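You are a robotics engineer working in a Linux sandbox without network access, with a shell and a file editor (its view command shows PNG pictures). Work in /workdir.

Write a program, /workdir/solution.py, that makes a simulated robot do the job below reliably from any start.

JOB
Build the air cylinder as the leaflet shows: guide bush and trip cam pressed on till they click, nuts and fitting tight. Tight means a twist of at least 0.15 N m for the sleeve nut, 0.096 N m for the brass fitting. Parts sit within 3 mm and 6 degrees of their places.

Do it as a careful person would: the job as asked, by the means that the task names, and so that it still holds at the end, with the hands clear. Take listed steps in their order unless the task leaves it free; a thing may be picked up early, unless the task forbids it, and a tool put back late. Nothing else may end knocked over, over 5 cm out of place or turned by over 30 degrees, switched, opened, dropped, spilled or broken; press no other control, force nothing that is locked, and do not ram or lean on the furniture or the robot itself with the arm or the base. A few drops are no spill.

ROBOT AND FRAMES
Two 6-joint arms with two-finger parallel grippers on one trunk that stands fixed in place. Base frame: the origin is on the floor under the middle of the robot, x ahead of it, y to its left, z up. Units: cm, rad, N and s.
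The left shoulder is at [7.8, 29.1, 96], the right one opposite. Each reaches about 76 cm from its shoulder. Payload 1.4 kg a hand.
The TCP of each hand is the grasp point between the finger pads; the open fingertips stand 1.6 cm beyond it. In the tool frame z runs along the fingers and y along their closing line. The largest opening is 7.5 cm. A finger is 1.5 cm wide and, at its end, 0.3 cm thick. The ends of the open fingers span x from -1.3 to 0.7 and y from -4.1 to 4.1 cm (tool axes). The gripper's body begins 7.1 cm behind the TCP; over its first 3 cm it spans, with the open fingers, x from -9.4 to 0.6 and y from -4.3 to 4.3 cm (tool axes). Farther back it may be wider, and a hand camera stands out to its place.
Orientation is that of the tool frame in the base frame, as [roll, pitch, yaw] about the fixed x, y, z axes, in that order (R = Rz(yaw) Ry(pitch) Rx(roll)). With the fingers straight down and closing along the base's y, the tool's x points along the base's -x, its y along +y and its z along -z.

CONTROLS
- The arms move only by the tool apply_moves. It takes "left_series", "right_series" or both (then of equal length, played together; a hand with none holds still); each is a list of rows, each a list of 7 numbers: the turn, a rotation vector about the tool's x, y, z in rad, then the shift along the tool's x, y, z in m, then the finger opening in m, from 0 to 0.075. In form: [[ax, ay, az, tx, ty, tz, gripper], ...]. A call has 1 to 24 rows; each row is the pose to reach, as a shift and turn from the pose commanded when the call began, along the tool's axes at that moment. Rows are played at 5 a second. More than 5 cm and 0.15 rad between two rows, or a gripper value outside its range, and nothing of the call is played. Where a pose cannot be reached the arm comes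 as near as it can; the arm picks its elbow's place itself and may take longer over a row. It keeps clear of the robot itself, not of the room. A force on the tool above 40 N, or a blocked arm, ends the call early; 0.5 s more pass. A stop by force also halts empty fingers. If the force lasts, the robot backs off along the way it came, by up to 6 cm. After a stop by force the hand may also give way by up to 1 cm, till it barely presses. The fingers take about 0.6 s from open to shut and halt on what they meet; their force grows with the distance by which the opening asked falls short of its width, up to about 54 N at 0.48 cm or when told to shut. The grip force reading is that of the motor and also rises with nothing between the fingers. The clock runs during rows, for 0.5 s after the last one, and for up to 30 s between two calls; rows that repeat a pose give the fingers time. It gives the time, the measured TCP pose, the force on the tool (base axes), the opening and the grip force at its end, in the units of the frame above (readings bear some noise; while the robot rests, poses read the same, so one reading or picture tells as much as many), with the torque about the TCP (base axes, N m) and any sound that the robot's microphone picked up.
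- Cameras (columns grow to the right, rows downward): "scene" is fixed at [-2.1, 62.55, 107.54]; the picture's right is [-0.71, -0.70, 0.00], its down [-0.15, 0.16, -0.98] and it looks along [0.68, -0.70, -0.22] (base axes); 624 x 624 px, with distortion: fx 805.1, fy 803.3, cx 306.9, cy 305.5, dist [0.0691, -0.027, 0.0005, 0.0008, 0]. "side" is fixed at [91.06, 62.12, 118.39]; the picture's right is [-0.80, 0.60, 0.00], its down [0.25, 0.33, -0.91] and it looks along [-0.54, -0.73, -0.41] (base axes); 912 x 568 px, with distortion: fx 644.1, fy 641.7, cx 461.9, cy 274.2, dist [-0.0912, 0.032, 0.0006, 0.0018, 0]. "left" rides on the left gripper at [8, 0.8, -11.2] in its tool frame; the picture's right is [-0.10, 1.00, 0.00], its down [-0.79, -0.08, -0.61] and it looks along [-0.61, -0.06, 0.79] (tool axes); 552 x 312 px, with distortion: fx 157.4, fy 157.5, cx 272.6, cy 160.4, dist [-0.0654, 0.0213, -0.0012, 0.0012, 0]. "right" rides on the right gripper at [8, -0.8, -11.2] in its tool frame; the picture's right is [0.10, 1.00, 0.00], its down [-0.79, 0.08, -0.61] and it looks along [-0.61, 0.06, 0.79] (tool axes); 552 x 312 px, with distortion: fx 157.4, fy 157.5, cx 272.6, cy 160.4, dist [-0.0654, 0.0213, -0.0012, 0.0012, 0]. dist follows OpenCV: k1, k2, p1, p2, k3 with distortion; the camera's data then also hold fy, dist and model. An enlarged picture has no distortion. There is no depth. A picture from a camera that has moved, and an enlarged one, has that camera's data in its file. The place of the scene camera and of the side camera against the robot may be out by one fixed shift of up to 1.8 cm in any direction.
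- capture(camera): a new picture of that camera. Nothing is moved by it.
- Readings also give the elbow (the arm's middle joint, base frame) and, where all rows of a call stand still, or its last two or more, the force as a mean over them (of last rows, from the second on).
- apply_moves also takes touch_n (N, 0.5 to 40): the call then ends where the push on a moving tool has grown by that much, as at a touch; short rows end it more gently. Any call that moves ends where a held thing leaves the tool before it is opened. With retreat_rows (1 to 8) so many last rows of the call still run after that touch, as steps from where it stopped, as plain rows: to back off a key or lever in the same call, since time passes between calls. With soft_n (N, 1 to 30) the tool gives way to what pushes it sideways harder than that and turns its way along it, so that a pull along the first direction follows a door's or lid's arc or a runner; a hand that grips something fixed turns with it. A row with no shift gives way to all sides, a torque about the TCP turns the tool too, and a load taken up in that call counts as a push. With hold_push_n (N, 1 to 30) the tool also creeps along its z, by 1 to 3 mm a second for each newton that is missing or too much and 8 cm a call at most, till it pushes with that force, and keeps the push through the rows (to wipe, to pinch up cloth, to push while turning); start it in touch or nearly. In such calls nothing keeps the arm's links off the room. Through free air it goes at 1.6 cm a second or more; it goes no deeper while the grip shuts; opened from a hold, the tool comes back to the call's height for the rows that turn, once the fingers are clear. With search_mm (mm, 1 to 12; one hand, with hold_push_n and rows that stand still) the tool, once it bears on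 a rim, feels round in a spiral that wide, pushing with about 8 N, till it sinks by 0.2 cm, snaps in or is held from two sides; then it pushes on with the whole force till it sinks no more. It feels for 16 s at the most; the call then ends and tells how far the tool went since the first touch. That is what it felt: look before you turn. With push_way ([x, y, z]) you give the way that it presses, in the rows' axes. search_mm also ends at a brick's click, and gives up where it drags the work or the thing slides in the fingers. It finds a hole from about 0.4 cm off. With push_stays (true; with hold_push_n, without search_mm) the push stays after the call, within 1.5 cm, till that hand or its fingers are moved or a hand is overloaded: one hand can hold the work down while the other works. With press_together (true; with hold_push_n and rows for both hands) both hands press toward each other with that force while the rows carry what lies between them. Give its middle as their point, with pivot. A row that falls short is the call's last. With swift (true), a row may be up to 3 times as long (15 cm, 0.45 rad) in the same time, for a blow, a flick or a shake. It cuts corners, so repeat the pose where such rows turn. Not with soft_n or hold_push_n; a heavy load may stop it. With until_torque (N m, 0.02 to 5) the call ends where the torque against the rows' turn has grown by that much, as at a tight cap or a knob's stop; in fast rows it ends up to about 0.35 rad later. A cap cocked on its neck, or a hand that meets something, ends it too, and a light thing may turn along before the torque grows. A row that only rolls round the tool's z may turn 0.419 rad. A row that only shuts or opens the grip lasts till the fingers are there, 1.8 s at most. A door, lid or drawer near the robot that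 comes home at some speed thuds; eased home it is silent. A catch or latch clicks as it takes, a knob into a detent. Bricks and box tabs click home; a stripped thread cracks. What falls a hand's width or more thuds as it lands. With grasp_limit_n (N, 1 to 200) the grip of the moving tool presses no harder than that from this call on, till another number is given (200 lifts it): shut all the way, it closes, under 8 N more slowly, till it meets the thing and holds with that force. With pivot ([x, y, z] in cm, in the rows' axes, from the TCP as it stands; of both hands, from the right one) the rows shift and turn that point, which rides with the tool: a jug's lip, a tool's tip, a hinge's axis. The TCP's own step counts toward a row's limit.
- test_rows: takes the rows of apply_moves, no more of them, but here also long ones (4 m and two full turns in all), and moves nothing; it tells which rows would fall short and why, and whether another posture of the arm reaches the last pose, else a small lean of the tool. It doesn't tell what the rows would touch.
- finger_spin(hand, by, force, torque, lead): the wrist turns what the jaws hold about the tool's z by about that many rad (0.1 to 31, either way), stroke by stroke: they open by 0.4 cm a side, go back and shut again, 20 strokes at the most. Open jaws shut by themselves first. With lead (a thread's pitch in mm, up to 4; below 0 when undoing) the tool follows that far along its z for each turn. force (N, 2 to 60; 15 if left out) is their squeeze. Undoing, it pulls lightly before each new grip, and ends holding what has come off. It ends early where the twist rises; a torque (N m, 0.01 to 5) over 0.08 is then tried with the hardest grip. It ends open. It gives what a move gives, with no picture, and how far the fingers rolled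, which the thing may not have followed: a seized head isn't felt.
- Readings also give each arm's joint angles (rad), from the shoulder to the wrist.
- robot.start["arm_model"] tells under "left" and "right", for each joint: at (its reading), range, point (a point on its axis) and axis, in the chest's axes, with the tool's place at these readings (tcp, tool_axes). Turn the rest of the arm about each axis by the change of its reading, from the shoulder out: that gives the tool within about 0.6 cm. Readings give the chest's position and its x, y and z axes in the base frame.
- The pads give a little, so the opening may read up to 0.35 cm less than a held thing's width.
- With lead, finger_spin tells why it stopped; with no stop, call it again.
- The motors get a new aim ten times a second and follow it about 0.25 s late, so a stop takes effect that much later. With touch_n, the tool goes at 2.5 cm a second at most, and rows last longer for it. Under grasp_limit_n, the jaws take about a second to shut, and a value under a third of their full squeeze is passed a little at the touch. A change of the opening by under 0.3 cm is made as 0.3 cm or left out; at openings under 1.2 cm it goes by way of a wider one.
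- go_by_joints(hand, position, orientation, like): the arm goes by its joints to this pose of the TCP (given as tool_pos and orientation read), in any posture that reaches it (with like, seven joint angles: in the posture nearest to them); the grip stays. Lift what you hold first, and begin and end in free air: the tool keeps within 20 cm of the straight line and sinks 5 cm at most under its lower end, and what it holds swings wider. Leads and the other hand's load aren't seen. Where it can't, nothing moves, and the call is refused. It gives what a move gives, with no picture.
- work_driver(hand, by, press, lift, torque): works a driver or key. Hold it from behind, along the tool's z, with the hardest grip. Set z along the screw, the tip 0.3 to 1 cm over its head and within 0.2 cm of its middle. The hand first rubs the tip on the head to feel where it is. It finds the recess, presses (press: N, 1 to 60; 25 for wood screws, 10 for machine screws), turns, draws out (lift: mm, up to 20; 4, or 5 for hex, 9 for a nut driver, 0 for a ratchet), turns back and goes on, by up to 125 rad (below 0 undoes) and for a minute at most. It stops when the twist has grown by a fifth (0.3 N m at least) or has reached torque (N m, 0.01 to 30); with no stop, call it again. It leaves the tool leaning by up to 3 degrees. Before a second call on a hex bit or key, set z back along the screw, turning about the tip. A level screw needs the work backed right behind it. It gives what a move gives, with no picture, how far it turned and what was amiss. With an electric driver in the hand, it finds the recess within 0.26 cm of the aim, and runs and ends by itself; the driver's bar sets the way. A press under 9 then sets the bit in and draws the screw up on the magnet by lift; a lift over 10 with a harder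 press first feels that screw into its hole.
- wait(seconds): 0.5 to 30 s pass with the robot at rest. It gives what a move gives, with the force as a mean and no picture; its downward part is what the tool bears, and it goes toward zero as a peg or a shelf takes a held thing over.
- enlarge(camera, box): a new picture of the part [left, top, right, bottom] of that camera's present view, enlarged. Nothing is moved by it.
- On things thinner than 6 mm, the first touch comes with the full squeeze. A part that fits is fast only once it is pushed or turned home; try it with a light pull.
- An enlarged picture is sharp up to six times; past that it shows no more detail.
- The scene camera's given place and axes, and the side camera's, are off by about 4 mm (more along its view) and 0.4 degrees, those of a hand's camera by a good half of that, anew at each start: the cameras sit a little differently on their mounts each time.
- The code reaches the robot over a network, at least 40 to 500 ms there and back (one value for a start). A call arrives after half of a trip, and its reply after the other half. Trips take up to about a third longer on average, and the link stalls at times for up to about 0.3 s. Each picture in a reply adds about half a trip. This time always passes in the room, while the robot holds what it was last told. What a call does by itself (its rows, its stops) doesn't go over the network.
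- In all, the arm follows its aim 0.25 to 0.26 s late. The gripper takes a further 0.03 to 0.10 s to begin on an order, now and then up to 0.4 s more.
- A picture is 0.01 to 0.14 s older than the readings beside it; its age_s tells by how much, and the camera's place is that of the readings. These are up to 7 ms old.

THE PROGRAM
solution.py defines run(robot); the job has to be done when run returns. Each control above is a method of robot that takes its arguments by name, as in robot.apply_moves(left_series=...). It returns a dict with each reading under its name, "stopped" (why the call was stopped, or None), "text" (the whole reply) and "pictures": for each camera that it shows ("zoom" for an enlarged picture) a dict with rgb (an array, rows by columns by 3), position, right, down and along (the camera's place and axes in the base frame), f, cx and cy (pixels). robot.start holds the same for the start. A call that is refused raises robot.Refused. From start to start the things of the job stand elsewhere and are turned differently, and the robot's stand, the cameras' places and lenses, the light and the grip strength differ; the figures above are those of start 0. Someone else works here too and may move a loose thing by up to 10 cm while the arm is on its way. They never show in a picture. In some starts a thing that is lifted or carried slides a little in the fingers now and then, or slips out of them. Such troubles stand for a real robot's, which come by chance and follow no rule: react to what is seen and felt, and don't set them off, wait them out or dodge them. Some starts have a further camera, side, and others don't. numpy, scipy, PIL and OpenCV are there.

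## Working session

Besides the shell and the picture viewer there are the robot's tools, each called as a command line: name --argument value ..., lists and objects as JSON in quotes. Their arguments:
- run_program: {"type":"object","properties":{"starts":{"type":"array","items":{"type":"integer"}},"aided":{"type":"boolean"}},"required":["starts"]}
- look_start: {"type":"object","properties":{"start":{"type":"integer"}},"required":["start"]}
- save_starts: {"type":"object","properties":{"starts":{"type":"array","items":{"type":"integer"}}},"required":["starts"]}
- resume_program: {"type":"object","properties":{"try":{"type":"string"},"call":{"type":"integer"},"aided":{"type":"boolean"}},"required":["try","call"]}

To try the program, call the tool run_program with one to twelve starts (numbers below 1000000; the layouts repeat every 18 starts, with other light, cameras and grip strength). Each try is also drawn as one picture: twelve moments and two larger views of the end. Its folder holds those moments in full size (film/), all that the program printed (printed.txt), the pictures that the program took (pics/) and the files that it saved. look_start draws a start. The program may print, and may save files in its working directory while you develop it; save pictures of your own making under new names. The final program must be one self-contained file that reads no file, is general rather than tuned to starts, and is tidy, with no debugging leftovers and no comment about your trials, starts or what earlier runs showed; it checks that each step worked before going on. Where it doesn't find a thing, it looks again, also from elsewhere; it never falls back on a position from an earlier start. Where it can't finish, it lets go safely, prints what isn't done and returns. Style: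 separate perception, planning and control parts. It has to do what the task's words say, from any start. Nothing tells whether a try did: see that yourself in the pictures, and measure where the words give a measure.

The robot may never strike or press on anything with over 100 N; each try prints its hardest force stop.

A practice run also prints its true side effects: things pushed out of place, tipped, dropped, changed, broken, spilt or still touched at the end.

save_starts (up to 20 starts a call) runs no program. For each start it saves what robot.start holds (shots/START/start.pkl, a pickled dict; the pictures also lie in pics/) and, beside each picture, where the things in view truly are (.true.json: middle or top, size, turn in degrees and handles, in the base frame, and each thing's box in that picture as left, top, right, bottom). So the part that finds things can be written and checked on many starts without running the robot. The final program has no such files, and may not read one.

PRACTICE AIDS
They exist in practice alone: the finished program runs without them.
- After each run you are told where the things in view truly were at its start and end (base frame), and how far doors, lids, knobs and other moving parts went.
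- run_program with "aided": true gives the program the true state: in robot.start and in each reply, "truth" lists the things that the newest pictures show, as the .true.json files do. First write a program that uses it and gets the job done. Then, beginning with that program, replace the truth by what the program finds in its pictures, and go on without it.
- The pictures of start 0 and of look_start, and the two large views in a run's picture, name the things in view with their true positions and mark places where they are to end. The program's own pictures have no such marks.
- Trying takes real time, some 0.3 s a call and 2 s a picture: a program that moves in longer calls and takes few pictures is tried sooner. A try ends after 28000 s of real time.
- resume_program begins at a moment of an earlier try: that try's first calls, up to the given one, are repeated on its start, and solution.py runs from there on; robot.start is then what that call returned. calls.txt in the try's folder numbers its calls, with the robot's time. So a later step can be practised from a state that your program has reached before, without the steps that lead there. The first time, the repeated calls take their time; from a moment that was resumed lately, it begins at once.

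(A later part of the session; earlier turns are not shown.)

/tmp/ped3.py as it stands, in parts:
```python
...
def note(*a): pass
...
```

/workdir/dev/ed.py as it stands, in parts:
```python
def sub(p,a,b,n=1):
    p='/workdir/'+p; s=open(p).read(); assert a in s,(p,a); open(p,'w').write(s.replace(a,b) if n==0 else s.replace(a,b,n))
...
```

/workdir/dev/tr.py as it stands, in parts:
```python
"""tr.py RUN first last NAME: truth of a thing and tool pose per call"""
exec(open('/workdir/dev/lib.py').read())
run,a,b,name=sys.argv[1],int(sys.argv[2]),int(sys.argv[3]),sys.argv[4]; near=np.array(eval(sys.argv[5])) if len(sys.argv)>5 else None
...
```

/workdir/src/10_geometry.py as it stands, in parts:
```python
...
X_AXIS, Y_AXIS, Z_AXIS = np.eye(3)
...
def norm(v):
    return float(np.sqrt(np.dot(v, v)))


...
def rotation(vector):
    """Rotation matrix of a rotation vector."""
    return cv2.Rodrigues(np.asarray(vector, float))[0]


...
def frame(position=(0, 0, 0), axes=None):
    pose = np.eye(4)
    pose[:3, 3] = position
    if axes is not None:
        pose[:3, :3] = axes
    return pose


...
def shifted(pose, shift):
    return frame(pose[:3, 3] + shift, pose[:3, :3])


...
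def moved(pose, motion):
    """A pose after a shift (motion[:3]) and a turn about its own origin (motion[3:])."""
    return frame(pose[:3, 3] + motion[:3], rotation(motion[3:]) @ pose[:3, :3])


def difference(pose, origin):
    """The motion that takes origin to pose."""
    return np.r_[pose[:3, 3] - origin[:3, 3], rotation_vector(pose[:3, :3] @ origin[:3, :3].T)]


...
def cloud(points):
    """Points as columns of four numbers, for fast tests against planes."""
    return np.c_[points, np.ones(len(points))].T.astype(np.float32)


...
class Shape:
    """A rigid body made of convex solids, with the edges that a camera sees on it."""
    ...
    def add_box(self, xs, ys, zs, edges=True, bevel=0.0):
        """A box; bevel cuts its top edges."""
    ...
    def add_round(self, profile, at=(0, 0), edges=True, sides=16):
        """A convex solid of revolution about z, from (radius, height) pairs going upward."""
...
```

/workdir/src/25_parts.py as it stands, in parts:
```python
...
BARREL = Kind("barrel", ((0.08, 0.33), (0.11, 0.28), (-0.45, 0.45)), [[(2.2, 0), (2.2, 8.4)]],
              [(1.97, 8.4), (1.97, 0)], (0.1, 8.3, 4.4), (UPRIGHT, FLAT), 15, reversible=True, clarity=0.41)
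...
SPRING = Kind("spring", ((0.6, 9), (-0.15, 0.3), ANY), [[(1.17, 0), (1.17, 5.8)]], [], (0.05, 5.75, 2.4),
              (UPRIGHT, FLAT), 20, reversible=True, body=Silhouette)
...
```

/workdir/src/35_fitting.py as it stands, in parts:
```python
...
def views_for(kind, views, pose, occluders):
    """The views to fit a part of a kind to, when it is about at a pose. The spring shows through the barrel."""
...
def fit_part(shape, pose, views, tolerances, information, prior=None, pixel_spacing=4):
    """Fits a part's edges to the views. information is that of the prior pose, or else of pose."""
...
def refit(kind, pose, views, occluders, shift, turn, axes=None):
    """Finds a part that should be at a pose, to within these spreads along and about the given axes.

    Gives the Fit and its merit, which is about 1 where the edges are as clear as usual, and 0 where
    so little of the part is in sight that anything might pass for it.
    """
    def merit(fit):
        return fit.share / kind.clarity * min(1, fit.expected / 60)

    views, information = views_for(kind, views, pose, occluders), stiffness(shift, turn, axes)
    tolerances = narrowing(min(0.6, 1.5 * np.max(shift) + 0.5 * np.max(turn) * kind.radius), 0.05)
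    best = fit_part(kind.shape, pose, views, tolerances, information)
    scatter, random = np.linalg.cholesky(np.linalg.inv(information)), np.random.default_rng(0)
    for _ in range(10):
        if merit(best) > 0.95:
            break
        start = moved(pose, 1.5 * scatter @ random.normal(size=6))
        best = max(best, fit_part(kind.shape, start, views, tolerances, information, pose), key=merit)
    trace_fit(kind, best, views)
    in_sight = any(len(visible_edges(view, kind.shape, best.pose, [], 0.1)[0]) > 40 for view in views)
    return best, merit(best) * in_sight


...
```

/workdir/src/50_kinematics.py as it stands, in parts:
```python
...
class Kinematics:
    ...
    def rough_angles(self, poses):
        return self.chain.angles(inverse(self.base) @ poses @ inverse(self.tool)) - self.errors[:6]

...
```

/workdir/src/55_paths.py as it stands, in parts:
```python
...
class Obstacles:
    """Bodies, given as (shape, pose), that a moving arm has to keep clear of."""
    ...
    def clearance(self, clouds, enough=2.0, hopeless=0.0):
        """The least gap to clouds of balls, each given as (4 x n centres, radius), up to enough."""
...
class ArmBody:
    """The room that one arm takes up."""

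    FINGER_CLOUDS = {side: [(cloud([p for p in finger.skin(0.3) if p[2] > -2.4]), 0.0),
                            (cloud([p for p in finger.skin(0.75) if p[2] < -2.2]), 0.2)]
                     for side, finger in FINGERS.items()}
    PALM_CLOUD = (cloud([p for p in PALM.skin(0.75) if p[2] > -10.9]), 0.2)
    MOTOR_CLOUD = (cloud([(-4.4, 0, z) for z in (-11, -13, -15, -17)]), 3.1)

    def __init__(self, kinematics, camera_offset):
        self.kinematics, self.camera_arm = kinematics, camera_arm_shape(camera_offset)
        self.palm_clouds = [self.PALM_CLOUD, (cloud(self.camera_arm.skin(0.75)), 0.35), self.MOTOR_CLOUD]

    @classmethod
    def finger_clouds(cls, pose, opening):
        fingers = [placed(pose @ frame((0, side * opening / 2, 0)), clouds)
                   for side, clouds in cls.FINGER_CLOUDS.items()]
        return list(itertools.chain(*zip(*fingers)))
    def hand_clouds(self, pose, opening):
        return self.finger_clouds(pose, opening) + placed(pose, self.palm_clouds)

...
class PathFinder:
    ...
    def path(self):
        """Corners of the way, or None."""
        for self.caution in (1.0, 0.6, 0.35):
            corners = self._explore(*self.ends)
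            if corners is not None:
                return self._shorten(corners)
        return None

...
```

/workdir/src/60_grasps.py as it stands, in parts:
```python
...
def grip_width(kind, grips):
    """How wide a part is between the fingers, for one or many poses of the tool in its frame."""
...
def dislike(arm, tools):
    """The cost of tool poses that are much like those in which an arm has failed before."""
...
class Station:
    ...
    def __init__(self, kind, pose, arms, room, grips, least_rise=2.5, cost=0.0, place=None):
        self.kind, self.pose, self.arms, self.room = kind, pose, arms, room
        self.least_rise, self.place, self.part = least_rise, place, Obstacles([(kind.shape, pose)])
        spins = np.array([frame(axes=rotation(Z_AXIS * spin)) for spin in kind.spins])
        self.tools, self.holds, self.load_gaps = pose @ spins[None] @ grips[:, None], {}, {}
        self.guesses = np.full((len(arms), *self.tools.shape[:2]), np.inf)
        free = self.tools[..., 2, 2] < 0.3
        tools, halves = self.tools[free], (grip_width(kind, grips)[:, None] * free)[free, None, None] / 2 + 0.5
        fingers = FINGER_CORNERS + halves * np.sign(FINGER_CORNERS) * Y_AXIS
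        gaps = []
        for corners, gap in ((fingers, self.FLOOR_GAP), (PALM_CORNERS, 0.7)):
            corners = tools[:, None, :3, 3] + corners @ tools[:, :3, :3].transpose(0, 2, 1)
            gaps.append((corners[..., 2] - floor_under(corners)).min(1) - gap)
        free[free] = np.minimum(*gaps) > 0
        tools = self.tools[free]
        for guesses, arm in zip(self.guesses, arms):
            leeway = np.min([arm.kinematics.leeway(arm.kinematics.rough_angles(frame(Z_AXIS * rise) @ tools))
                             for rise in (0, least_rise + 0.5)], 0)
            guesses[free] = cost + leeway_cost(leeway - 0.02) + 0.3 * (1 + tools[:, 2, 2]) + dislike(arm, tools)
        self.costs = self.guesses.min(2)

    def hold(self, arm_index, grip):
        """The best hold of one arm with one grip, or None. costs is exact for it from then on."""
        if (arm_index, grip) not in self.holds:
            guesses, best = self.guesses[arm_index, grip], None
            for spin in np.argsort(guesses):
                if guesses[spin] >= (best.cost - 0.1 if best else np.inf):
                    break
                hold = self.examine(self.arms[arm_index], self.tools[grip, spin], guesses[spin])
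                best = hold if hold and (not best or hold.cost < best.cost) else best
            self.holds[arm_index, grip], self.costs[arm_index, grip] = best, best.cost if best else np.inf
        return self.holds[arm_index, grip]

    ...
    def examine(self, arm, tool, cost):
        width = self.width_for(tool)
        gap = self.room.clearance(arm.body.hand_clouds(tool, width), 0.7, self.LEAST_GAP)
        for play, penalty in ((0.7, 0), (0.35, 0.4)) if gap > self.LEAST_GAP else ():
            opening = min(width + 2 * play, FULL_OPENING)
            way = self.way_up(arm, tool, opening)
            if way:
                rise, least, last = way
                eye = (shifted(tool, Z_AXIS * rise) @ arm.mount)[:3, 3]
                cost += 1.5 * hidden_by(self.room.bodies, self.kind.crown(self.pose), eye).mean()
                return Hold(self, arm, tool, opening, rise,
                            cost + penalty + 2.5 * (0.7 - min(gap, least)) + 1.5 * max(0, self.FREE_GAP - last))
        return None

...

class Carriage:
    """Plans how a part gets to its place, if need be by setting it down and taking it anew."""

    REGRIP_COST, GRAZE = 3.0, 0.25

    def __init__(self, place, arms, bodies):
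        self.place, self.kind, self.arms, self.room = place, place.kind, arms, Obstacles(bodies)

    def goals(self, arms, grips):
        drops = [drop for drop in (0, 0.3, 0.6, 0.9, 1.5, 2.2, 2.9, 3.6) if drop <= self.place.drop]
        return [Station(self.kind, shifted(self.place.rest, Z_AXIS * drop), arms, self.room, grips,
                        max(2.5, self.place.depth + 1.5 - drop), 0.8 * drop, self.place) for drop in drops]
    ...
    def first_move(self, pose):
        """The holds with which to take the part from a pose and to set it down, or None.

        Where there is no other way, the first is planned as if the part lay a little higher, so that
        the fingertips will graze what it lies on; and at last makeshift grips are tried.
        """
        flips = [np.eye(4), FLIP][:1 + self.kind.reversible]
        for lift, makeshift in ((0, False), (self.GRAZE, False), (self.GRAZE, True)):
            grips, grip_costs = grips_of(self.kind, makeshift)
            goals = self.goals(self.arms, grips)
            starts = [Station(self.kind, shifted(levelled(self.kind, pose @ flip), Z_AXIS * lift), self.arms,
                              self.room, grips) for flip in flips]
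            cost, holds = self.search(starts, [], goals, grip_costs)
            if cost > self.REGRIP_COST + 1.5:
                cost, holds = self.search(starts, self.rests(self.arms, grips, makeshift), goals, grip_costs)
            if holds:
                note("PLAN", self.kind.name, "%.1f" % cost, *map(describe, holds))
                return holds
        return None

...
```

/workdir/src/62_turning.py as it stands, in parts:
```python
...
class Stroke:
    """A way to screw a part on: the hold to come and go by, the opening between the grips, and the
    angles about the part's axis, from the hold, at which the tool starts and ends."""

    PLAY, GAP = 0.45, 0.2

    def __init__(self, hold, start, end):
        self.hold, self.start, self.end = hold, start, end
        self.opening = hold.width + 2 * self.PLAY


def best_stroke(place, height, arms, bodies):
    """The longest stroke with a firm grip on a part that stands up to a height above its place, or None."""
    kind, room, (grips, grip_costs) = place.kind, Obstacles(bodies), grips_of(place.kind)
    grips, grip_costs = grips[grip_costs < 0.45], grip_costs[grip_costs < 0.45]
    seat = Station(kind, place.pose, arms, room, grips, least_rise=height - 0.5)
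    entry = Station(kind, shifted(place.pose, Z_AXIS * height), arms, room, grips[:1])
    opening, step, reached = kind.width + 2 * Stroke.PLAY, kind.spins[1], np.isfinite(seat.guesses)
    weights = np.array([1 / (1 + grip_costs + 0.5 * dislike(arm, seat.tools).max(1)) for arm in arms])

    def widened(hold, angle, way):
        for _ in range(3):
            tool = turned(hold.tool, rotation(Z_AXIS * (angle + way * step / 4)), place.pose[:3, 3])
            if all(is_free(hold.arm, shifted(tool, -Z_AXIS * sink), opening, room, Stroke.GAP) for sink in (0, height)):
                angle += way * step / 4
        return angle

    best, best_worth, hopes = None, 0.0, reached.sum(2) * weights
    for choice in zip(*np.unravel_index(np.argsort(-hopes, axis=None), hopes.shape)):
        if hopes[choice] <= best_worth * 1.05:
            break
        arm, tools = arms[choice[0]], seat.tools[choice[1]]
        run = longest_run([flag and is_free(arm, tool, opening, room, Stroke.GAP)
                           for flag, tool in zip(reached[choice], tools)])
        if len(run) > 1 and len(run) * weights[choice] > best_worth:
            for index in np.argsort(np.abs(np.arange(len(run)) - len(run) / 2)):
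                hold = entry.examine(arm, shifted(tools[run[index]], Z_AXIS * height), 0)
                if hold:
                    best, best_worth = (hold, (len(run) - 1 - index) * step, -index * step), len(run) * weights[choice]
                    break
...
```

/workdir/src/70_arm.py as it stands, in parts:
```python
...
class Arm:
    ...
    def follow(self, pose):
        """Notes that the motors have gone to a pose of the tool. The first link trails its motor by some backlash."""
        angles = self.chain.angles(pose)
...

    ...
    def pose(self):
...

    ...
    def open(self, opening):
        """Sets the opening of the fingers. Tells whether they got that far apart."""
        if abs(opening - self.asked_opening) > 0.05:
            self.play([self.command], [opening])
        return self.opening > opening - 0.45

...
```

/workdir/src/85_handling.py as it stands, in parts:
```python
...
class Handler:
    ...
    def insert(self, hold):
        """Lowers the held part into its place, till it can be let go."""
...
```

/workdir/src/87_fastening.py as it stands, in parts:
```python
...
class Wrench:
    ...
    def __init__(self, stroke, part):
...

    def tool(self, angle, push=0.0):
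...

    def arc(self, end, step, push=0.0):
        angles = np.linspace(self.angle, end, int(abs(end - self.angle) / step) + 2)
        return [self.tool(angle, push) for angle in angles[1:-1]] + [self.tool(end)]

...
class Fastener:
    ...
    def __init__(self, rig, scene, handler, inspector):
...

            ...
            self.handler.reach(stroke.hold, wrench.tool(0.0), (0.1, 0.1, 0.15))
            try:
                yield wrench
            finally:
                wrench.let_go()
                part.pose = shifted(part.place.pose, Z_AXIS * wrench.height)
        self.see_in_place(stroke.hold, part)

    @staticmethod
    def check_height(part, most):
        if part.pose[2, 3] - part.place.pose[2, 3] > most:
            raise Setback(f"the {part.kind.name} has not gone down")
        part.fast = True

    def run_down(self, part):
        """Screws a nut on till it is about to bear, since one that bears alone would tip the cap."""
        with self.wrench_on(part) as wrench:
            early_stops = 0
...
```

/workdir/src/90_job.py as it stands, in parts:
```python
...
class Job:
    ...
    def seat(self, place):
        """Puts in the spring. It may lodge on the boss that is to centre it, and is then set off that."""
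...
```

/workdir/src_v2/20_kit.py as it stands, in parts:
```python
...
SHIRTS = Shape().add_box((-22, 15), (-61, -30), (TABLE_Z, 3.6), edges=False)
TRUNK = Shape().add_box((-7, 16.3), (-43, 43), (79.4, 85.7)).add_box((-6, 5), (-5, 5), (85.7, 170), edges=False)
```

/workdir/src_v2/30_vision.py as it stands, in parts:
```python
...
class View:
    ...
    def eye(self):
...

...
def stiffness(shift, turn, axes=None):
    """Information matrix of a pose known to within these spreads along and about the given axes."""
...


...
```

```bash
cd /workdir && ls /tmp/*.py; cat /tmp/offs.py; sed -n 1,60p dev/mock.py; cat dev/plantest.py; cat dev/lg.sh
```

```text
/tmp/c.py
/tmp/c1.py
/tmp/c2.py
/tmp/c3.py
/tmp/c4.py
/tmp/c5.py
/tmp/c6.py
/tmp/c7.py
/tmp/c8.py
/tmp/ed1.py
/tmp/ed2.py
/tmp/edit1.py
/tmp/edit2.py
/tmp/edit3.py
/tmp/edit4.py
/tmp/edit5.py
/tmp/f.py
/tmp/f1.py
/tmp/f2.py
/tmp/f3.py
/tmp/f4.py
/tmp/f5.py
/tmp/g.py
/tmp/h1.py
/tmp/h2.py
/tmp/j2.py
/tmp/k.py
/tmp/k1.py
/tmp/k2.py
/tmp/ls.py
/tmp/offs.py
/tmp/opens.py
/tmp/p1.py
/tmp/p2.py
/tmp/p3.py
/tmp/p4.py
/tmp/p5.py
/tmp/p6.py
/tmp/ped.py
/tmp/ped2.py
/tmp/ped3.py
/tmp/r.py
/tmp/rep.py
/tmp/t.py
/tmp/t1.py
/tmp/t10.py
/tmp/t2.py
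/tmp/t3.py
/tmp/t4.py
/tmp/t5.py
/tmp/t6.py
/tmp/t7.py
/tmp/t8.py
/tmp/t9.py
/tmp/v.py
import re,glob,numpy as np
for d in sorted(glob.glob('/workdir/runs/02[34]_*')):
    out=[];cur=None
    for l in open(d+'/log.txt'):
        if 'STROKE' in l:
            m=re.search(r'STROKE \[(\w) t(\d+).*\] (\S+) (\S+)',l); cur=[m[1]+m[2]+'/%.1f'%(float(m[3])-float(m[4])),[]]; out.append(cur)
        elif ' turn ' in l and cur:
            m=re.search(r'off \[(.*?)\] F \[(.*?)\]',l); cur[1].append((np.linalg.norm(np.array(m[1].split(),float)),np.linalg.norm(eval(m[2]))))
    print(d[-11:],' '.join('%s:%.1f/%d'%(a,*np.max(b,0)) for a,b in out if b))
"""Kinematic mock robot with truth-patched perception: python3 dev/mock.py FAULTS layout..."""
exec(open('dev/lib.py').read())
import traceback, io, warnings; warnings.simplefilter('ignore')
R=pickle.load(open('dev/truthfit.pkl','rb')); ROOMS=pickle.load(open('dev/rooms.pkl','rb'))
LOG=[None]; W=[None]
def note(*a): print('%4.0f #%d'%(W[0].t,W[0].calls),*a,file=LOG[0],flush=True)
def trace_call(*a): pass
def trace_truth(*a): return ''
def trace_survey(*a): W[0].surveys+=1
def trace_step(j,i): W[0].job=j
def describe(h):
    g=inverse(h.station.pose)@h.tool; lean=np.degrees(np.arctan2(g[:3,2]@cross(g[:3,1],Z_AXIS),-g[2,2]))
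    return '[%s t%d l%d r%.0f c%.1f at %s]'%(h.arm.side[0],np.degrees(np.arccos(-h.tool[2,2])),round(lean),h.rise,h.cost,h.station.pose[:3,3].round(1))
class Thing:
    def __init__(s,kind,pose): s.kind,s.pose,s.place,s.height,s.clicked,s.tight=kind,pose,None,0,False,0
def perched(t): return t.place is not None or (norm(t.pose[:2,3])<9 and height_over_floor(t.kind,t.pose)>1.6)
class Mock:
    class Refused(Exception): pass
    def __init__(s,layout,faults,seed):
        s.start,tr,s.o=shot(layout); s.faults=faults; s.rng=np.random.default_rng(seed); s.t=0; s.calls=0; s.surveys=0; s.hits={}; s.events=[]
        s.things=[Thing(KINDS[r[0]],r[1].copy()) for r in R[18+layout]]
        s.room=[(FIXTURE,np.eye(4)),(SHIRTS,np.eye(4)),*zip((TRUNK,TRAY,LEAFLET),ROOMS[18+layout])]
        s.cmd={h:rpose(s.start,h) for h in('left','right')}; s.at=dict(s.cmd); s.w={h:7.5 for h in s.cmd}; s.held={h:None for h in s.cmd}
        s.chain={h:Chain(s.start['arm_model'][h],np.array(s.start['chest position'],float)) for h in s.cmd}
        s.body={h:ArmBody(Kinematics(s.chain[h],s.o),np.copysign(.8,s.chain[h].base[1])) for h in s.cmd}
        s.mount={h:inverse(s.cmd[h])@camera_pose(s.start['pictures'][h]) for h in s.cmd}
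    def tool(s,h): return shifted(s.at[h],-s.o)
    def reply(s,stopped=None,**k):
        s.calls+=1; s.t+=0.2
        r=dict(stopped=stopped,text='',time_s=s.t,**k)
        for h in s.cmd:
            r.update({h+'_tool_pos':s.at[h][:3,3].tolist(),h+'_orientation':Rotation.from_matrix(s.at[h][:3,:3]).as_euler('xyz').tolist(),h+'_grip_width':s.w[h],h+'_gripper_force':0,h+'_wrist_force':[0,0,0],h+'_torque':[0,0,0]})
        return r
    def capture(s,camera): s.camera=camera; return s.reply(pictures={camera:{**s.start['pictures'][camera],**s.eye(camera)}})
    def eye(s,c):
        if c not in s.mount: return {}
        T=s.at[c]@s.mount[c]; return dict(position=T[:3,3],right=T[:3,0],down=T[:3,1],along=T[:3,2])
    def enlarge(s,camera,box):
        p=s.start['pictures'][camera]; assert 0<=box[0]<box[2]<=p['rgb'].shape[1] and 0<=box[1]<box[3]<=p['rgb'].shape[0],box
        k=p['rgb'].shape[1]/(box[2]-box[0]); return s.reply(pictures={'zoom':dict(rgb=p['rgb'],f=p['f']*k,cx=(p['cx']-box[0])*k,cy=(p['cy']-box[1])*k,**s.eye(camera))})
    def wait(s,seconds): s.t+=seconds; return s.reply()
    def scatter(s,t,near,r):
        others=Obstacles(s.room+[(q.kind.shape,q.pose) for q in s.things if q is not t])
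        for i in range(999):
            xy=np.clip(near[:2]+s.rng.uniform(-1,1,2)*r*(1+i/100),(-18,-26),(9,26))
            p=frame((*xy,0),rotation(Z_AXIS*s.rng.uniform(0,7))@rotation(Y_AXIS*s.rng.choice(t.kind.rests)))
            p=shifted(p,-Z_AXIS*height_over_floor(t.kind,p))
            if others.clearance(placed(p,t.kind.clouds))>0.6: t.pose=p; return
    def release(s,h,lost=False):
        t,rel=s.held[h]; s.held[h]=None
        if t.place: return
        for pl in PLACES:
            foot=transform(t.pose,-Z_AXIS*np.sign(t.pose[2,2])*t.kind.height/2)
            if pl.kind is t.kind and norm((foot-pl.rest[:3,3])[:2])<0.3 and abs(t.pose[2,2])>.98 and not any(q.place is pl for q in s.things) and (not lost or foot[2]<pl.mouth):
                if s.rng.random()<s.faults and t.kind in(WASHER,NUT,BUSH): t.pose=shifted(pl.rest,Z_AXIS*pl.depth+[0.2,0,0]); s.events.append('perch '+t.kind.name); note('EVENT',s.events[-1]); return
                if t.kind is SPRING and s.rng.random()<0.6: t.pose=shifted(pl.rest,[0.2,0.1,0.5]); s.events.append('lodged'); note('EVENT','lodged'); return
                t.place,t.height,t.pose=pl,pl.travel,pl.rest; return
        if lost or height_over_floor(t.kind,t.pose)>1.2 and t.kind is not RING: s.scatter(t,t.pose[:3,3],6)
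        elif t.kind is not RING or t.pose[2,3]<3: t.pose=shifted(t.pose,-Z_AXIS*height_over_floor(t.kind,t.pose))
    def close(s,h):
exec(open('dev/lib.py').read())
R=pickle.load(open('dev/truthfit.pkl','rb')); ROOMS=pickle.load(open('dev/rooms.pkl','rb'))
def note(*a): pass
class FakeArm:
    def __init__(s,st,side,o):
        s.side=side; s.chain=Chain(st['arm_model'][side],np.array(st['chest position'],float)); s.kinematics=Kinematics(s.chain,o); s.body=ArmBody(s.kinematics,np.copysign(.8,s.chain.base[1])); s.shunned=[]; s.mount=inverse(rpose(st,side))@camera_pose(st['pictures'][side])
def describe(h):
    g=inverse(h.station.pose)@h.tool; lean=np.degrees(np.arctan2(g[:3,2]@cross(g[:3,1],Z_AXIS),-g[2,2]))
    return '%s t%d l%d r%.0f c%.1f'%(h.arm.side[0],np.degrees(np.arccos(-h.tool[2,2])),round(lean),h.rise,h.cost)
V=os.environ.get("V")
def job(s):
    st,tr,o=shot(s%18); arms=[FakeArm(st,h,o) for h in('left','right')]; out=[]
    room=[(FIXTURE,np.eye(4)),(SHIRTS,np.eye(4)),*zip((TRUNK,TRAY,LEAFLET),ROOMS[s])]
    parts=[[KINDS[r[0]],r[1],None] for r in R[s]]; T0=time.time()
    bodies=lambda p: room+[(q[0].shape,q[1]) for q in parts if q is not p]
    def stroke(p,pl,h):
        t0=time.time(); S=best_stroke(pl,h,arms,bodies(p))
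        return ' <NO STROKE>' if not S else ' <%.1f %s%s>'%(S.start-S.end,describe(S.hold).split(' l')[0].replace(' ',''),' %.0fs'%(time.time()-t0) if V else '')
    for i,pl in enumerate(PLACES[:int(os.environ.get("N",99))]):
        p=min((p for p in parts if p[0] is pl.kind and not p[2]),key=lambda p:norm(p[1][:3,3]-pl.pose[:3,3])); t0=time.time()
        C=Carriage(pl,arms,bodies(p)); h=C.first_move(p[1])
        d=pl.kind.name.split()[-1][:4]+(' NONE' if not h else ' %.1f'%sum(a.cost+b.cost for a,b in C.log)+('' if len(C.log)==1 else 'x%d'%len(C.log))+' t%d'%np.degrees(np.arccos(-C.log[-1][1].tool[2,2])))
        if h:
            drop=C.log[-1][1].station.pose[2,3]-pl.rest[2,3]
            if drop>0.01: d+=' d%.1f'%drop
            if h[0].station.pose[2,3]-p[1][2,3]>0.1: d+=' GRAZE'
        if h and V: d+=' %.0fs '%(time.time()-t0)+' | '.join(describe(a)+' > '+describe(b) for a,b in C.log)
        if pl.twist: d+=stroke(p,pl,pl.travel)
        elif pl.travel:
            H=pressing_hold(pl,arms,bodies(p)); d+=' <press %s>'%(describe(H) if H else 'NONE')
        p[1],p[2]=pl.pose,pl
        if i==13:
            d+=' TIGHTEN'+''.join(stroke(q,q[2],0.15) for q in parts if q[0] is NUT)
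        out.append(d+('\n' if V else ''))
    print(s%18,'x%d'%o[0],'%.0fs'%(time.time()-T0),', '.join(out),flush=True)
if __name__=='__main__':
  import multiprocessing as mp
  with mp.Pool(2) as p: p.map(job,[int(a) for a in sys.argv[1:]] or range(18,36),1)
#!/bin/bash
# lg.sh RUN [from-pattern] [to-pattern]
grep -v "find \| hand \|travel\|settle\|STATE" /workdir/runs/$1/log.txt | grep -v "reply: None {.stops so far" | sed 's/  */ /g; s/\[ /[/g' | sed -n "/${2:-.}/,/${3:-XXXXX}/p" | cut -c1-${W:-200}
```

```bash
cd /workdir && cat dev/lib.py | head -120; ls runs | tail -14; df -h . | tail -1
```

```text
import sys, glob, pickle, json, time, os
from PIL import Image
for _f in sorted(glob.glob('/workdir/src/*.py')): exec(compile(open(_f).read(),_f,'exec'))
np.set_printoptions(precision=3,suppress=True,linewidth=200)
def dots(view,X,im=None,scale=1,col=(255,0,255),r=10):
    if im is None: im=cv2.resize(view.rgb,None,fx=scale,fy=scale,interpolation=cv2.INTER_CUBIC)
    for u in (view.project(X)+0.5)*scale-0.5:
        if abs(u).max()<5e3: cv2.circle(im,(int(round(u[0]*16)),int(round(u[1]*16))),r,col,-1,cv2.LINE_AA,4)
    return im
def show(view,bodies,scale=1,im=None,col=(255,0,255),px=5,occ=()):
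    for b in bodies:
        X,_=visible_edges(view,*b,[o for o in list(bodies)+list(occ) if o is not b],np.clip(px/scale/view.scale_at(b[1][:3,3]),0.04,0.8)); im=dots(view,X,im,scale,col)
    return im
def sheet(ims,cols,path='/tmp/a.png',width=None):
    h=max(i.shape[0] for i in ims); w=max(i.shape[1] for i in ims); rows=-(-len(ims)//cols); W=np.zeros((rows*h,cols*w,3),np.uint8)
    for k,i in enumerate(ims): W[k//cols*h:k//cols*h+i.shape[0],k%cols*w:k%cols*w+i.shape[1]]=i
    if width: W=cv2.resize(W,None,fx=width/W.shape[1],fy=width/W.shape[1],interpolation=cv2.INTER_AREA)
    Image.fromarray(W).save(path)
def label(im,t): cv2.putText(im,str(t),(5,18),0,0.6,(255,255,0),2); return im
def shot(s):
    st=pickle.load(open(f'/workdir/shots/{s}/start.pkl','rb')); T={}
    for c in st['pictures']:
        for t in json.load(open(f'/workdir/shots/{s}/pics/000_{c}.true.json'))['things']: T[(t['name'],tuple(t['centre']))]=t
    tr=list(T.values()); o=np.mean([t['centre'] for t in tr if 'washer' in t['name']],0)+[12.5,0,-1.1]
    return st,tr,o
KINDS={'buffer ring':RING,'cylinder barrel':BARREL,'rodded piston':PISTON,'return spring':SPRING,'front cap':CAP,'guide bush':BUSH,'nylon washer':WASHER,'sleeve nut':NUT,'trip cam':CAM,'brass fitting':FITTING}
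def rpose(r,h): return frame(r[h+'_tool_pos'],Rotation.from_euler('xyz',r[h+'_orientation']).as_matrix())
def crop(V,X,rad,out=200,bodies=()):
    u=V.project(X); s=max(8,rad*V.scale_at(X)); k=out/(2*s)
    im=cv2.warpAffine(V.rgb,np.array([[k,0,out/2-k*u[0]],[0,k,out/2-k*u[1]]]),(out,out),flags=cv2.INTER_CUBIC)
    for b in bodies:
        P,_=visible_edges(V,*b,[],rad/25)
        for q in (V.project(P)-u)*k+out/2:
            if abs(q).max()<2e3: cv2.circle(im,(int(q[0]*16),int(q[1]*16)),8,(255,0,255),-1,cv2.LINE_AA,4)
    return im
def note(*a): print(*a)
def trace_fit(*a): pass
def dict_view(d):
    bl=[]
    for hs,p in d['blockers']:
        s=Shape()
        for h in hs: s.add_hull(h)
        bl.append((s,p))
    return View(d['camera'],d,d['pose'],bl)
def survey(s):
    d=pickle.load(open(glob.glob(f'/workdir/runs/0[01]?_start{s}/survey.pkl')[-1] if s not in(19,31) else f'/workdir/runs/009_start{s}/survey.pkl','rb'))
    return d,[dict_view(v) for v in d['views']]
def trace_way(c,w): c.log=w
def trace_found(f,found):
    f.log=[(round(float(m),2),p[:3,3].round(1).tolist(),p[:3,2].round(1).tolist()) for p,m in found]; return f.log
def run_pictures(run):
    """call number -> (name, lazy picture)"""
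    d=f'/workdir/runs/{run}'; fs=sorted((f for f in glob.glob(d+'/pics/*.json') if not os.path.basename(f).startswith('000')),key=lambda f:int(os.path.basename(f).split('_')[0]))
    ns=[int(l.split()[0]) for l in open(d+'/calls.txt') if l.split()[-1] in('capture','enlarge')]
    assert abs(len(fs)-len(ns))<2,(len(fs),len(ns)); return dict(zip(ns,fs))
def load_picture(f):
    p=json.load(open(f)); p['rgb']=np.array(Image.open(f[:-5]+'.png').convert('RGB')); return p
def load_job(path,robot=None):
    names={'buffer ring': RING, 'cylinder barrel': BARREL, 'rodded piston': PISTON, 'return spring': SPRING, 'front cap': CAP,'guide bush': BUSH, 'nylon washer': WASHER, 'sleeve nut': NUT, 'trip cam': CAM, 'brass fitting': FITTING}
    shared=dict(enumerate([*names.values(), *[k.shape for k in names.values()], FIXTURE, SHIRTS, TRUNK, TRAY, LEAFLET, MAT, TABLE, PALM,*FINGERS.values(), *PLACES]))
    class U(pickle.Unpickler):
        def persistent_load(self,key): return robot if key=='robot' else globals()[key[6:]] if key.startswith('class ') else shared[int(key)]
    return U(open(path,'rb')).load()
def load_cases(pattern):
    names=list(KINDS.values()); shared=dict(enumerate([*names, *[k.shape for k in names], FIXTURE, SHIRTS, TRUNK, TRAY, LEAFLET, MAT, TABLE, PALM,*FINGERS.values(), *PLACES]))
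    class U(pickle.Unpickler):
        def persistent_load(self,key): return globals()[key[6:]] if key.startswith('class ') else shared[int(key)]
    C=[c for f in sorted(glob.glob(f'/workdir/cases/{pattern}.pkl')) for c in U(open(f,'rb')).load()]
    return sorted(C,key=lambda c:(c['run'],c['n']))
def case_views(c):
    vs=[copy.copy(v) for v in c['views']]
    for v in vs: v.rgb=np.array(Image.open(v.file[:-5]+'.png').convert('RGB')); v.tone=16*np.sqrt(v.rgb.astype(np.float32)+4)
    return vs
def truth_of(c,pose=None):
    pose=c['pose'] if pose is None else pose
    return min(c['truth'],key=lambda t:norm(t[0]-pose[:3,3])) if c['truth'] else (np.full(3,np.nan),0,0)
023_start4
023_start7
024_start36
024_start38
024_start39
024_start42
024_start45
024_start47
024_start48
024_start49
024_start50
024_start51
024_start62
024_start70
/dev/vda        252G   16G   66G  20% /
```

```bash
cd /workdir && cp -r src /tmp/src_before_025 && cat > /tmp/fix1.py <<'EOF'
import sys; sys.path.insert(0,'/workdir/dev')
from ed import *
# 1 planner memory
sub('src/60_grasps.py','''        spins = np.array([frame(axes=rotation(Z_AXIS * spin)) for spin in kind.spins])
        self.tools, self.holds, self.load_gaps = pose @ spins[None] @ grips[:, None], {}, {}
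        self.guesses = np.full((len(arms), *self.tools.shape[:2]), np.inf)
        free = self.tools[..., 2, 2] < 0.3
        tools, halves = self.tools[free], (grip_width(kind, grips)[:, None] * free)[free, None, None] / 2 + 0.5
''','''        self.grips, self.holds, self.load_gaps = grips, {}, {}
        self.spun = np.array([pose @ frame(axes=rotation(Z_AXIS * spin)) for spin in kind.spins])
        all_tools = self.spun @ grips[:, None]
        self.guesses = np.full((len(arms), *all_tools.shape[:2]), np.inf, np.float32)
        free = all_tools[..., 2, 2] < 0.3
        tools, halves = all_tools[free], (grip_width(kind, grips)[:, None] * free)[free, None, None] / 2 + 0.5
''')
sub('src/60_grasps.py','''        tools = self.tools[free]
''','''        tools = all_tools[free]
''')
sub('src/60_grasps.py','''self.examine(self.arms[arm_index], self.tools[grip, spin], guesses[spin])''','''self.examine(self.arms[arm_index], self.spun[spin] @ self.grips[grip], float(guesses[spin]))''')
# 4 trunk
sub('src/20_kit.py','''TRUNK = Shape().add_box((-7, 16.3), (-43, 43), (79.4, 85.7)).add_box((-6, 5), (-5, 5), (85.7, 170), edges=False)
''','''

def trunk_shape():
    """The robot's own body, in the base frame."""
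    trunk = Shape().add_box((-7, 16.3), (-43, 43), (79.4, 85.7)).add_box((-6, 5), (-5, 5), (85.7, 170), edges=False)
    for side in (-1, 1):
        trunk.add_round([(4.0, 85.7), (4.0, 101)], (7.8, 29.1 * side), edges=False, sides=10)
    return trunk


TRUNK = trunk_shape()
''')
sub('src/55_paths.py','''    MOTOR_CLOUD = (cloud([(-4.4, 0, z) for z in (-11, -13, -15, -17)]), 3.1)
''','''    MOTOR_CLOUD = (cloud([(-4.4, 0, z) for z in (-11, -13, -15, -17)]), 3.1)
    OWN_BODY = Obstacles([(TRUNK, np.eye(4))])
''')
sub('src/55_paths.py','''    @staticmethod
    def limbs(points, axes):''','''    def is_let_go_to(self, pose, opening):
        """Whether the robot, which goes by its readings, will take the hand to be clear of its trunk at a pose."""
        read_pose = self.kinematics.chain.pose(self.kinematics.angles(pose))
        return self.OWN_BODY.clearance(self.hand_clouds(read_pose, opening), 0.7) > 0.6

    @staticmethod
    def limbs(points, axes):''')
sub('src/55_paths.py','is_let_go_to','clears_trunk')
sub('src/60_grasps.py','''            if way:
                rise, least, last = way
''','''            if way and all(arm.body.clears_trunk(shifted(tool, Z_AXIS * way[0] * share), opening) for share in (0, 0.5, 1)):
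                rise, least, last = way
''')
# 2 spring
sub('src/70_arm.py','return self.opening > opening - 0.45','return self.opening > opening - 0.2')
sub('src/60_grasps.py','''    def __init__(self, place, arms, bodies):
        self.place, self.kind, self.arms, self.room = place, place.kind, arms, Obstacles(bodies)
''','''    def __init__(self, place, arms, bodies):
        """Fingers that let the spring go have to stay well over the barrel's mouth, or they would open into it."""
        over_mouth = [(shape, shifted(pose, Z_AXIS * 0.3)) for shape, pose in bodies
                      if shape is BARREL.shape and place.kind is SPRING]
        self.place, self.kind, self.arms, self.room = place, place.kind, arms, Obstacles(bodies + over_mouth)
''')
# 3 pointless regrip
sub('src/60_grasps.py','''            if holds:
                note("PLAN"''','''            if holds and (lift or not lie_alike(self.kind, pose, holds[1].station)):
                note("PLAN"''')
sub('src/60_grasps.py','''class Carriage:
''','''def lie_alike(kind, pose, station):
    """Whether a part at a pose would gain next to nothing by being set down on the mat at a station."""
    likeness = pose[:3, 2] @ station.pose[:3, 2]
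    return (kind.round and not station.place and norm((pose - station.pose)[:3, 3]) < 1.0
            and (abs(likeness) if kind.reversible else likeness) > 0.985)


class Carriage:
''')
# 6 strokes
sub('src/62_turning.py','''    opening, step, reached = kind.width + 2 * Stroke.PLAY, kind.spins[1], np.isfinite(seat.guesses)
    weights = np.array([1 / (1 + grip_costs + 0.5 * dislike(arm, seat.tools).max(1)) for arm in arms])
''','''    opening, step, all_tools = kind.width + 2 * Stroke.PLAY, kind.spins[1], seat.spun @ grips[:, None]
    wrist_yaws = np.abs([arm.kinematics.rough_angles(all_tools)[..., 4] for arm in arms])
    reached = np.isfinite(seat.guesses) & (wrist_yaws < Stroke.MOST_YAW)
    weights = np.array([1 / (1 + grip_costs + 0.5 * dislike(arm, all_tools).max(1)) for arm in arms])
''')
sub('src/62_turning.py','seat.tools[choice[1]]','all_tools[choice[1]]')
sub('src/62_turning.py','PLAY, GAP = 0.45, 0.2','PLAY, GAP, MOST_YAW = 0.45, 0.2, 1.25')
sub('src/87_fastening.py','''        angles = np.linspace(self.angle, end, int(abs(end - self.angle) / step) + 2)
        return''','''        """Poses on the way round to an angle, a step apart; closer where the joints would else be too fast to follow."""
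        angles = np.linspace(self.angle, end, 40)
        joints = self.arm.kinematics.rough_angles(np.array([self.tool(angle) for angle in angles]))[:, :4]
        way = np.cumsum(np.r_[0, np.maximum(1.3 * np.abs(np.diff(joints, axis=0)).max(1), np.abs(np.diff(angles)))])
        angles = np.interp(np.linspace(0, way[-1], int(way[-1] / step) + 2), way, angles)
        return''')
# 5 false fits
sub('src/35_fitting.py','''    views, information = views_for(kind, views, pose, occluders), stiffness(shift, turn, axes)
''','''    def credit(fit):
        motion = difference(fit.pose, pose)
        return merit(fit) - 0.006 * motion @ information @ motion

    views, information = views_for(kind, views, pose, occluders), stiffness(shift, turn, axes)
''')
sub('src/35_fitting.py','''        if merit(best) > 0.95:
            break
        start = moved(pose, 1.5 * scatter @ random.normal(size=6))
        best = max(best, fit_part(kind.shape, start, views, tolerances, information, pose), key=merit)
''','''        if credit(best) > 0.92:
            break
        start = moved(pose, 1.5 * scatter @ random.normal(size=6))
        best = max(best, fit_part(kind.shape, start, views, tolerances, information, pose), key=credit)
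''')
EOF
python3 /tmp/fix1.py && grep -n "SHIRTS = " -A 14 src/20_kit.py | head -20; ls cases | head -30; W=220 dev/lg.sh 024_start49 "STEP 2 " "STEP 3 " | head -70
```

```text
64:SHIRTS = Shape().add_box((-22, 15), (-61, -30), (TABLE_Z, 3.6), edges=False)
65-
66-
67-def trunk_shape():
68-    """The robot's own body, in the base frame."""
69-    trunk = Shape().add_box((-7, 16.3), (-43, 43), (79.4, 85.7)).add_box((-6, 5), (-5, 5), (85.7, 170), edges=False)
70-    for side in (-1, 1):
71-        trunk.add_round([(4.0, 85.7), (4.0, 101)], (7.8, 29.1 * side), edges=False, sides=10)
72-    return trunk
73-
74-
75-TRUNK = trunk_shape()
023_start0_1.pkl
023_start0_2.pkl
023_start0_3.pkl
023_start0_4.pkl
023_start0_5.pkl
023_start0_6.pkl
023_start11_1.pkl
023_start11_2.pkl
023_start11_3.pkl
023_start11_4.pkl
023_start11_5.pkl
023_start11_6.pkl
023_start11_7.pkl
023_start12_1.pkl
023_start12_2.pkl
023_start12_3.pkl
023_start12_4.pkl
023_start12_5.pkl
023_start12_6.pkl
023_start12_7.pkl
023_start13_1.pkl
023_start13_2.pkl
023_start13_3.pkl
023_start13_4.pkl
023_start13_5.pkl
023_start13_6.pkl
023_start1_1.pkl
023_start1_10.pkl
023_start1_11.pkl
023_start1_12.pkl
 630 198 #121 STEP 2 put in a barrel
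 630 198 #121 misfit barrel 45.00 
 642 198 #121 PLAN barrel 4.4 [r t50 l50 r2 c0.6 at [10.3 8.7 4.2]] [r t50 l50 r10 c3.0 at [0. 0. 10.3]]
 660 212 #128 lying barrel merit 0.87 [-0.008 -0.026 -0.001 -0.008 0.005 -0. ] | at [10.29 8.7 4.21] tilt 0.2 | true [10.3 8.7 4.2] tilt 0
 664 221 #131 grip width 4.32 of 4.40 force 16.3
 678 226 #138 held barrel merit 1.33 n 602 [-0.202 0.132 -0.124 -0.007 0.007 0.009] | at [0.17 -0.07 20.43] tilt 0.8 | true [0.2 -0.1 20.4] tilt 1
 690 232 #144 held barrel merit 1.15 n 716 [0.02 -0.088 -0.057 -0.009 -0.007 0.011] | at [-0.3 -0.2 11.25] tilt 1.1 | true [-0.3 -0.2 11.2] tilt 1
 701 236 #150 held barrel merit 1.26 n 635 [-0.017 0.061 0.042 0.007 0.004 -0.009] | at [-0.12 0.03 10.26] tilt 0.6 | true [-0.1 0. 10.3] tilt 1
 701 236 #150 centre [-0.157 0.011 -0.035]
 717 243 #158 held barrel merit 1.15 n 645 [0.017 -0.007 0.007 -0. -0. 0. ] | at [-0.01 0.04 10.36] tilt 0.8 | true [0. 0. 10.4] tilt 1
 717 243 #158 centre [-0.059 0.016 0.065]
 727 243 #163 held barrel merit 1.17 n 646 [-0.008 0. 0.004 -0. -0. 0. ] | at [-0.02 0.04 10.34] tilt 0.8 | true [0. 0. 10.3] tilt 1
 727 243 #163 insert 0 miss [-0.068 0.012 0.044] tilt 0.01 F [0.1, 0.5, 0.6]
 744 254 #170 lying barrel merit 0.80 [0.02 -1.61 1.125 -0.218 0. 0. ] | at [0.02 -1.61 8.52] tilt 12.5 | true [0. 0. 7.4] tilt 0
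 744 254 #170 misfit barrel 5.37 
 792 254 #170 PLAN barrel 10.7 [r t51 l60 r2 c3.4 at [0. -1.6 8.5]] [r t59 l60 r10 c0.6 at [-5.5 24. 4.2]]
 818 278 #176 lying barrel merit 0.79 [0.01 0.14 -0.106 0.214 -0.049 0.011] | at [0.03 -1.47 8.42] tilt 2.9 | true [0.4 0. 7.6] tilt 5
 818 278 #176 misfit barrel 4.90 
 849 278 #176 PLAN barrel 4.1 [r t42 l40 r12 c1.1 at [0. -1.5 8.4]] [r t40 l40 r10 c2.5 at [0. 0. 10.3]]
 880 295 #182 lying barrel merit 0.80 [0.265 0.058 0.061 -0.214 0.049 -0.011] | at [0.29 -1.41 8.48] tilt 12.5 | true [0. 0. 7.4] tilt 0
 880 295 #182 misfit barrel 4.81 
 925 295 #182 PLAN barrel 11.1 [r t51 l60 r2 c3.9 at [0.3 -1.4 8.5]] [r t59 l60 r10 c0.6 at [-5.5 24. 4.2]]
 949 315 #188 lying barrel merit 0.74 [-0.293 -0.094 -0.058 0.205 -0.032 0.007] | at [0. -1.51 8.42] tilt 2.0 | true [0.5 0. 7.6] tilt 7
 949 315 #188 misfit barrel 5.02 
 969 315 #188 PLAN barrel 4.2 [r t41 l40 r12 c1.1 at [0. -1.5 8.4]] [r t40 l40 r10 c2.9 at [0. 0. 10.3]]
1014 341 #197 lying barrel merit 0.78 [0.278 -0.213 0.126 -0.204 0.031 -0.007] | at [0.28 -1.72 8.55] tilt 12.5 | true [0. -0.1 7.4] tilt 0
1014 341 #197 misfit barrel 5.81 
1043 341 #197 PLAN barrel 10.0 [r t73 l80 r12 c2.4 at [0.3 -1.7 8.5]] [r t80 l80 r2 c0.7 at [-5.5 24. 4.2]]
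1139 362 #203 lying barrel merit 0.96 [-0.003 -0.037 0.008 -0. -0. 0. ] | at [0.28 -1.76 8.56] tilt 12.5 | true [0. -0.1 7.4] tilt 0
1165 376 #207 SETBACK the fingers met something on their way down
1165 376 #207 misfit barrel 5.93 
1220 376 #207 PLAN barrel 9.8 [r t51 l60 r12 c2.6 at [0.3 -1.8 8.6]] [r t59 l60 r6 c0.6 at [-5.5 24. 4.2]]
1242 396 #214 lying barrel merit 0.82 [-0.004 -0.263 0.058 -0. 0. -0. ] | at [0.27 -2.02 8.62] tilt 12.5 | true [0. 0. 7.4] tilt 0
1256 412 #218 SETBACK the fingers met something on their way down
1256 412 #218 misfit barrel 6.79 
1284 412 #218 PLAN barrel 8.0 [r t54 l60 r12 c3.3 at [0.3 -2. 8.6]] [r t59 l60 r10 c3.7 at [0. 0. 10.3]]
1300 428 #225 lying barrel merit 0.98 [-0.001 -0.131 0.029 0. -0. 0. ] | at [0.27 -2.15 8.64] tilt 12.5 | true [0. 0. 7.4] tilt 0
1311 445 #230 grip width 0.43 of 4.40 force 19.4
1316 450 #232 SETBACK the fingers did not close on the barrel
1389 504 #284 check piston merit 1.02 n 1430 [3.3 20.81 6.29]
1389 504 #284 check spring merit 1.20 n 556 [7.6 -8.293 2.973]
1389 504 #284 check front cap merit 0.95 n 2330 [-5. 14.997 1.582]
1389 504 #284 check guide bush merit 1.03 n 318 [-23.752 23.805 0.075]
1390 504 #284 check washer merit 1.13 n 283 [-12.504 7.806 1.07 ]
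1390 504 #284 check washer merit 1.12 n 301 [-12.505 2.607 1.069]
1390 504 #284 check washer merit 1.15 n 309 [-12.502 -2.585 1.064]
1390 504 #284 check washer merit 1.20 n 306 [-12.504 -7.798 1.076]
1390 504 #284 check sleeve nut merit 0.98 n 606 [-13.84 11.418 1.044]
1392 504 #284 check sleeve nut merit 0.94 n 763 [-8.814 1.007 1.078]
1393 504 #284 check sleeve nut merit 0.95 n 761 [-10.018 -11.716 1.079]
1393 504 #284 check sleeve nut merit 1.01 n 659 [-12.815 -19.516 1.078]
1393 504 #284 check trip cam merit 1.33 n 426 [-2.292 -24.9 1.213]
1395 504 #284 check brass fitting merit 0.94 n 605 [11.357 -12.436 0.87 ]
1453 544 #290 lying barrel merit 0.95 [-0.038 -0.06 0.034 -0.007 0.004 -0.004] | at [-0.09 -0.06 7.41] tilt 179.5 | true [0. 0. 7.4] tilt 0
1453 544 #290 misfit barrel 0.38 IN
1453 544 #290 STEP 3 put in a piston
```

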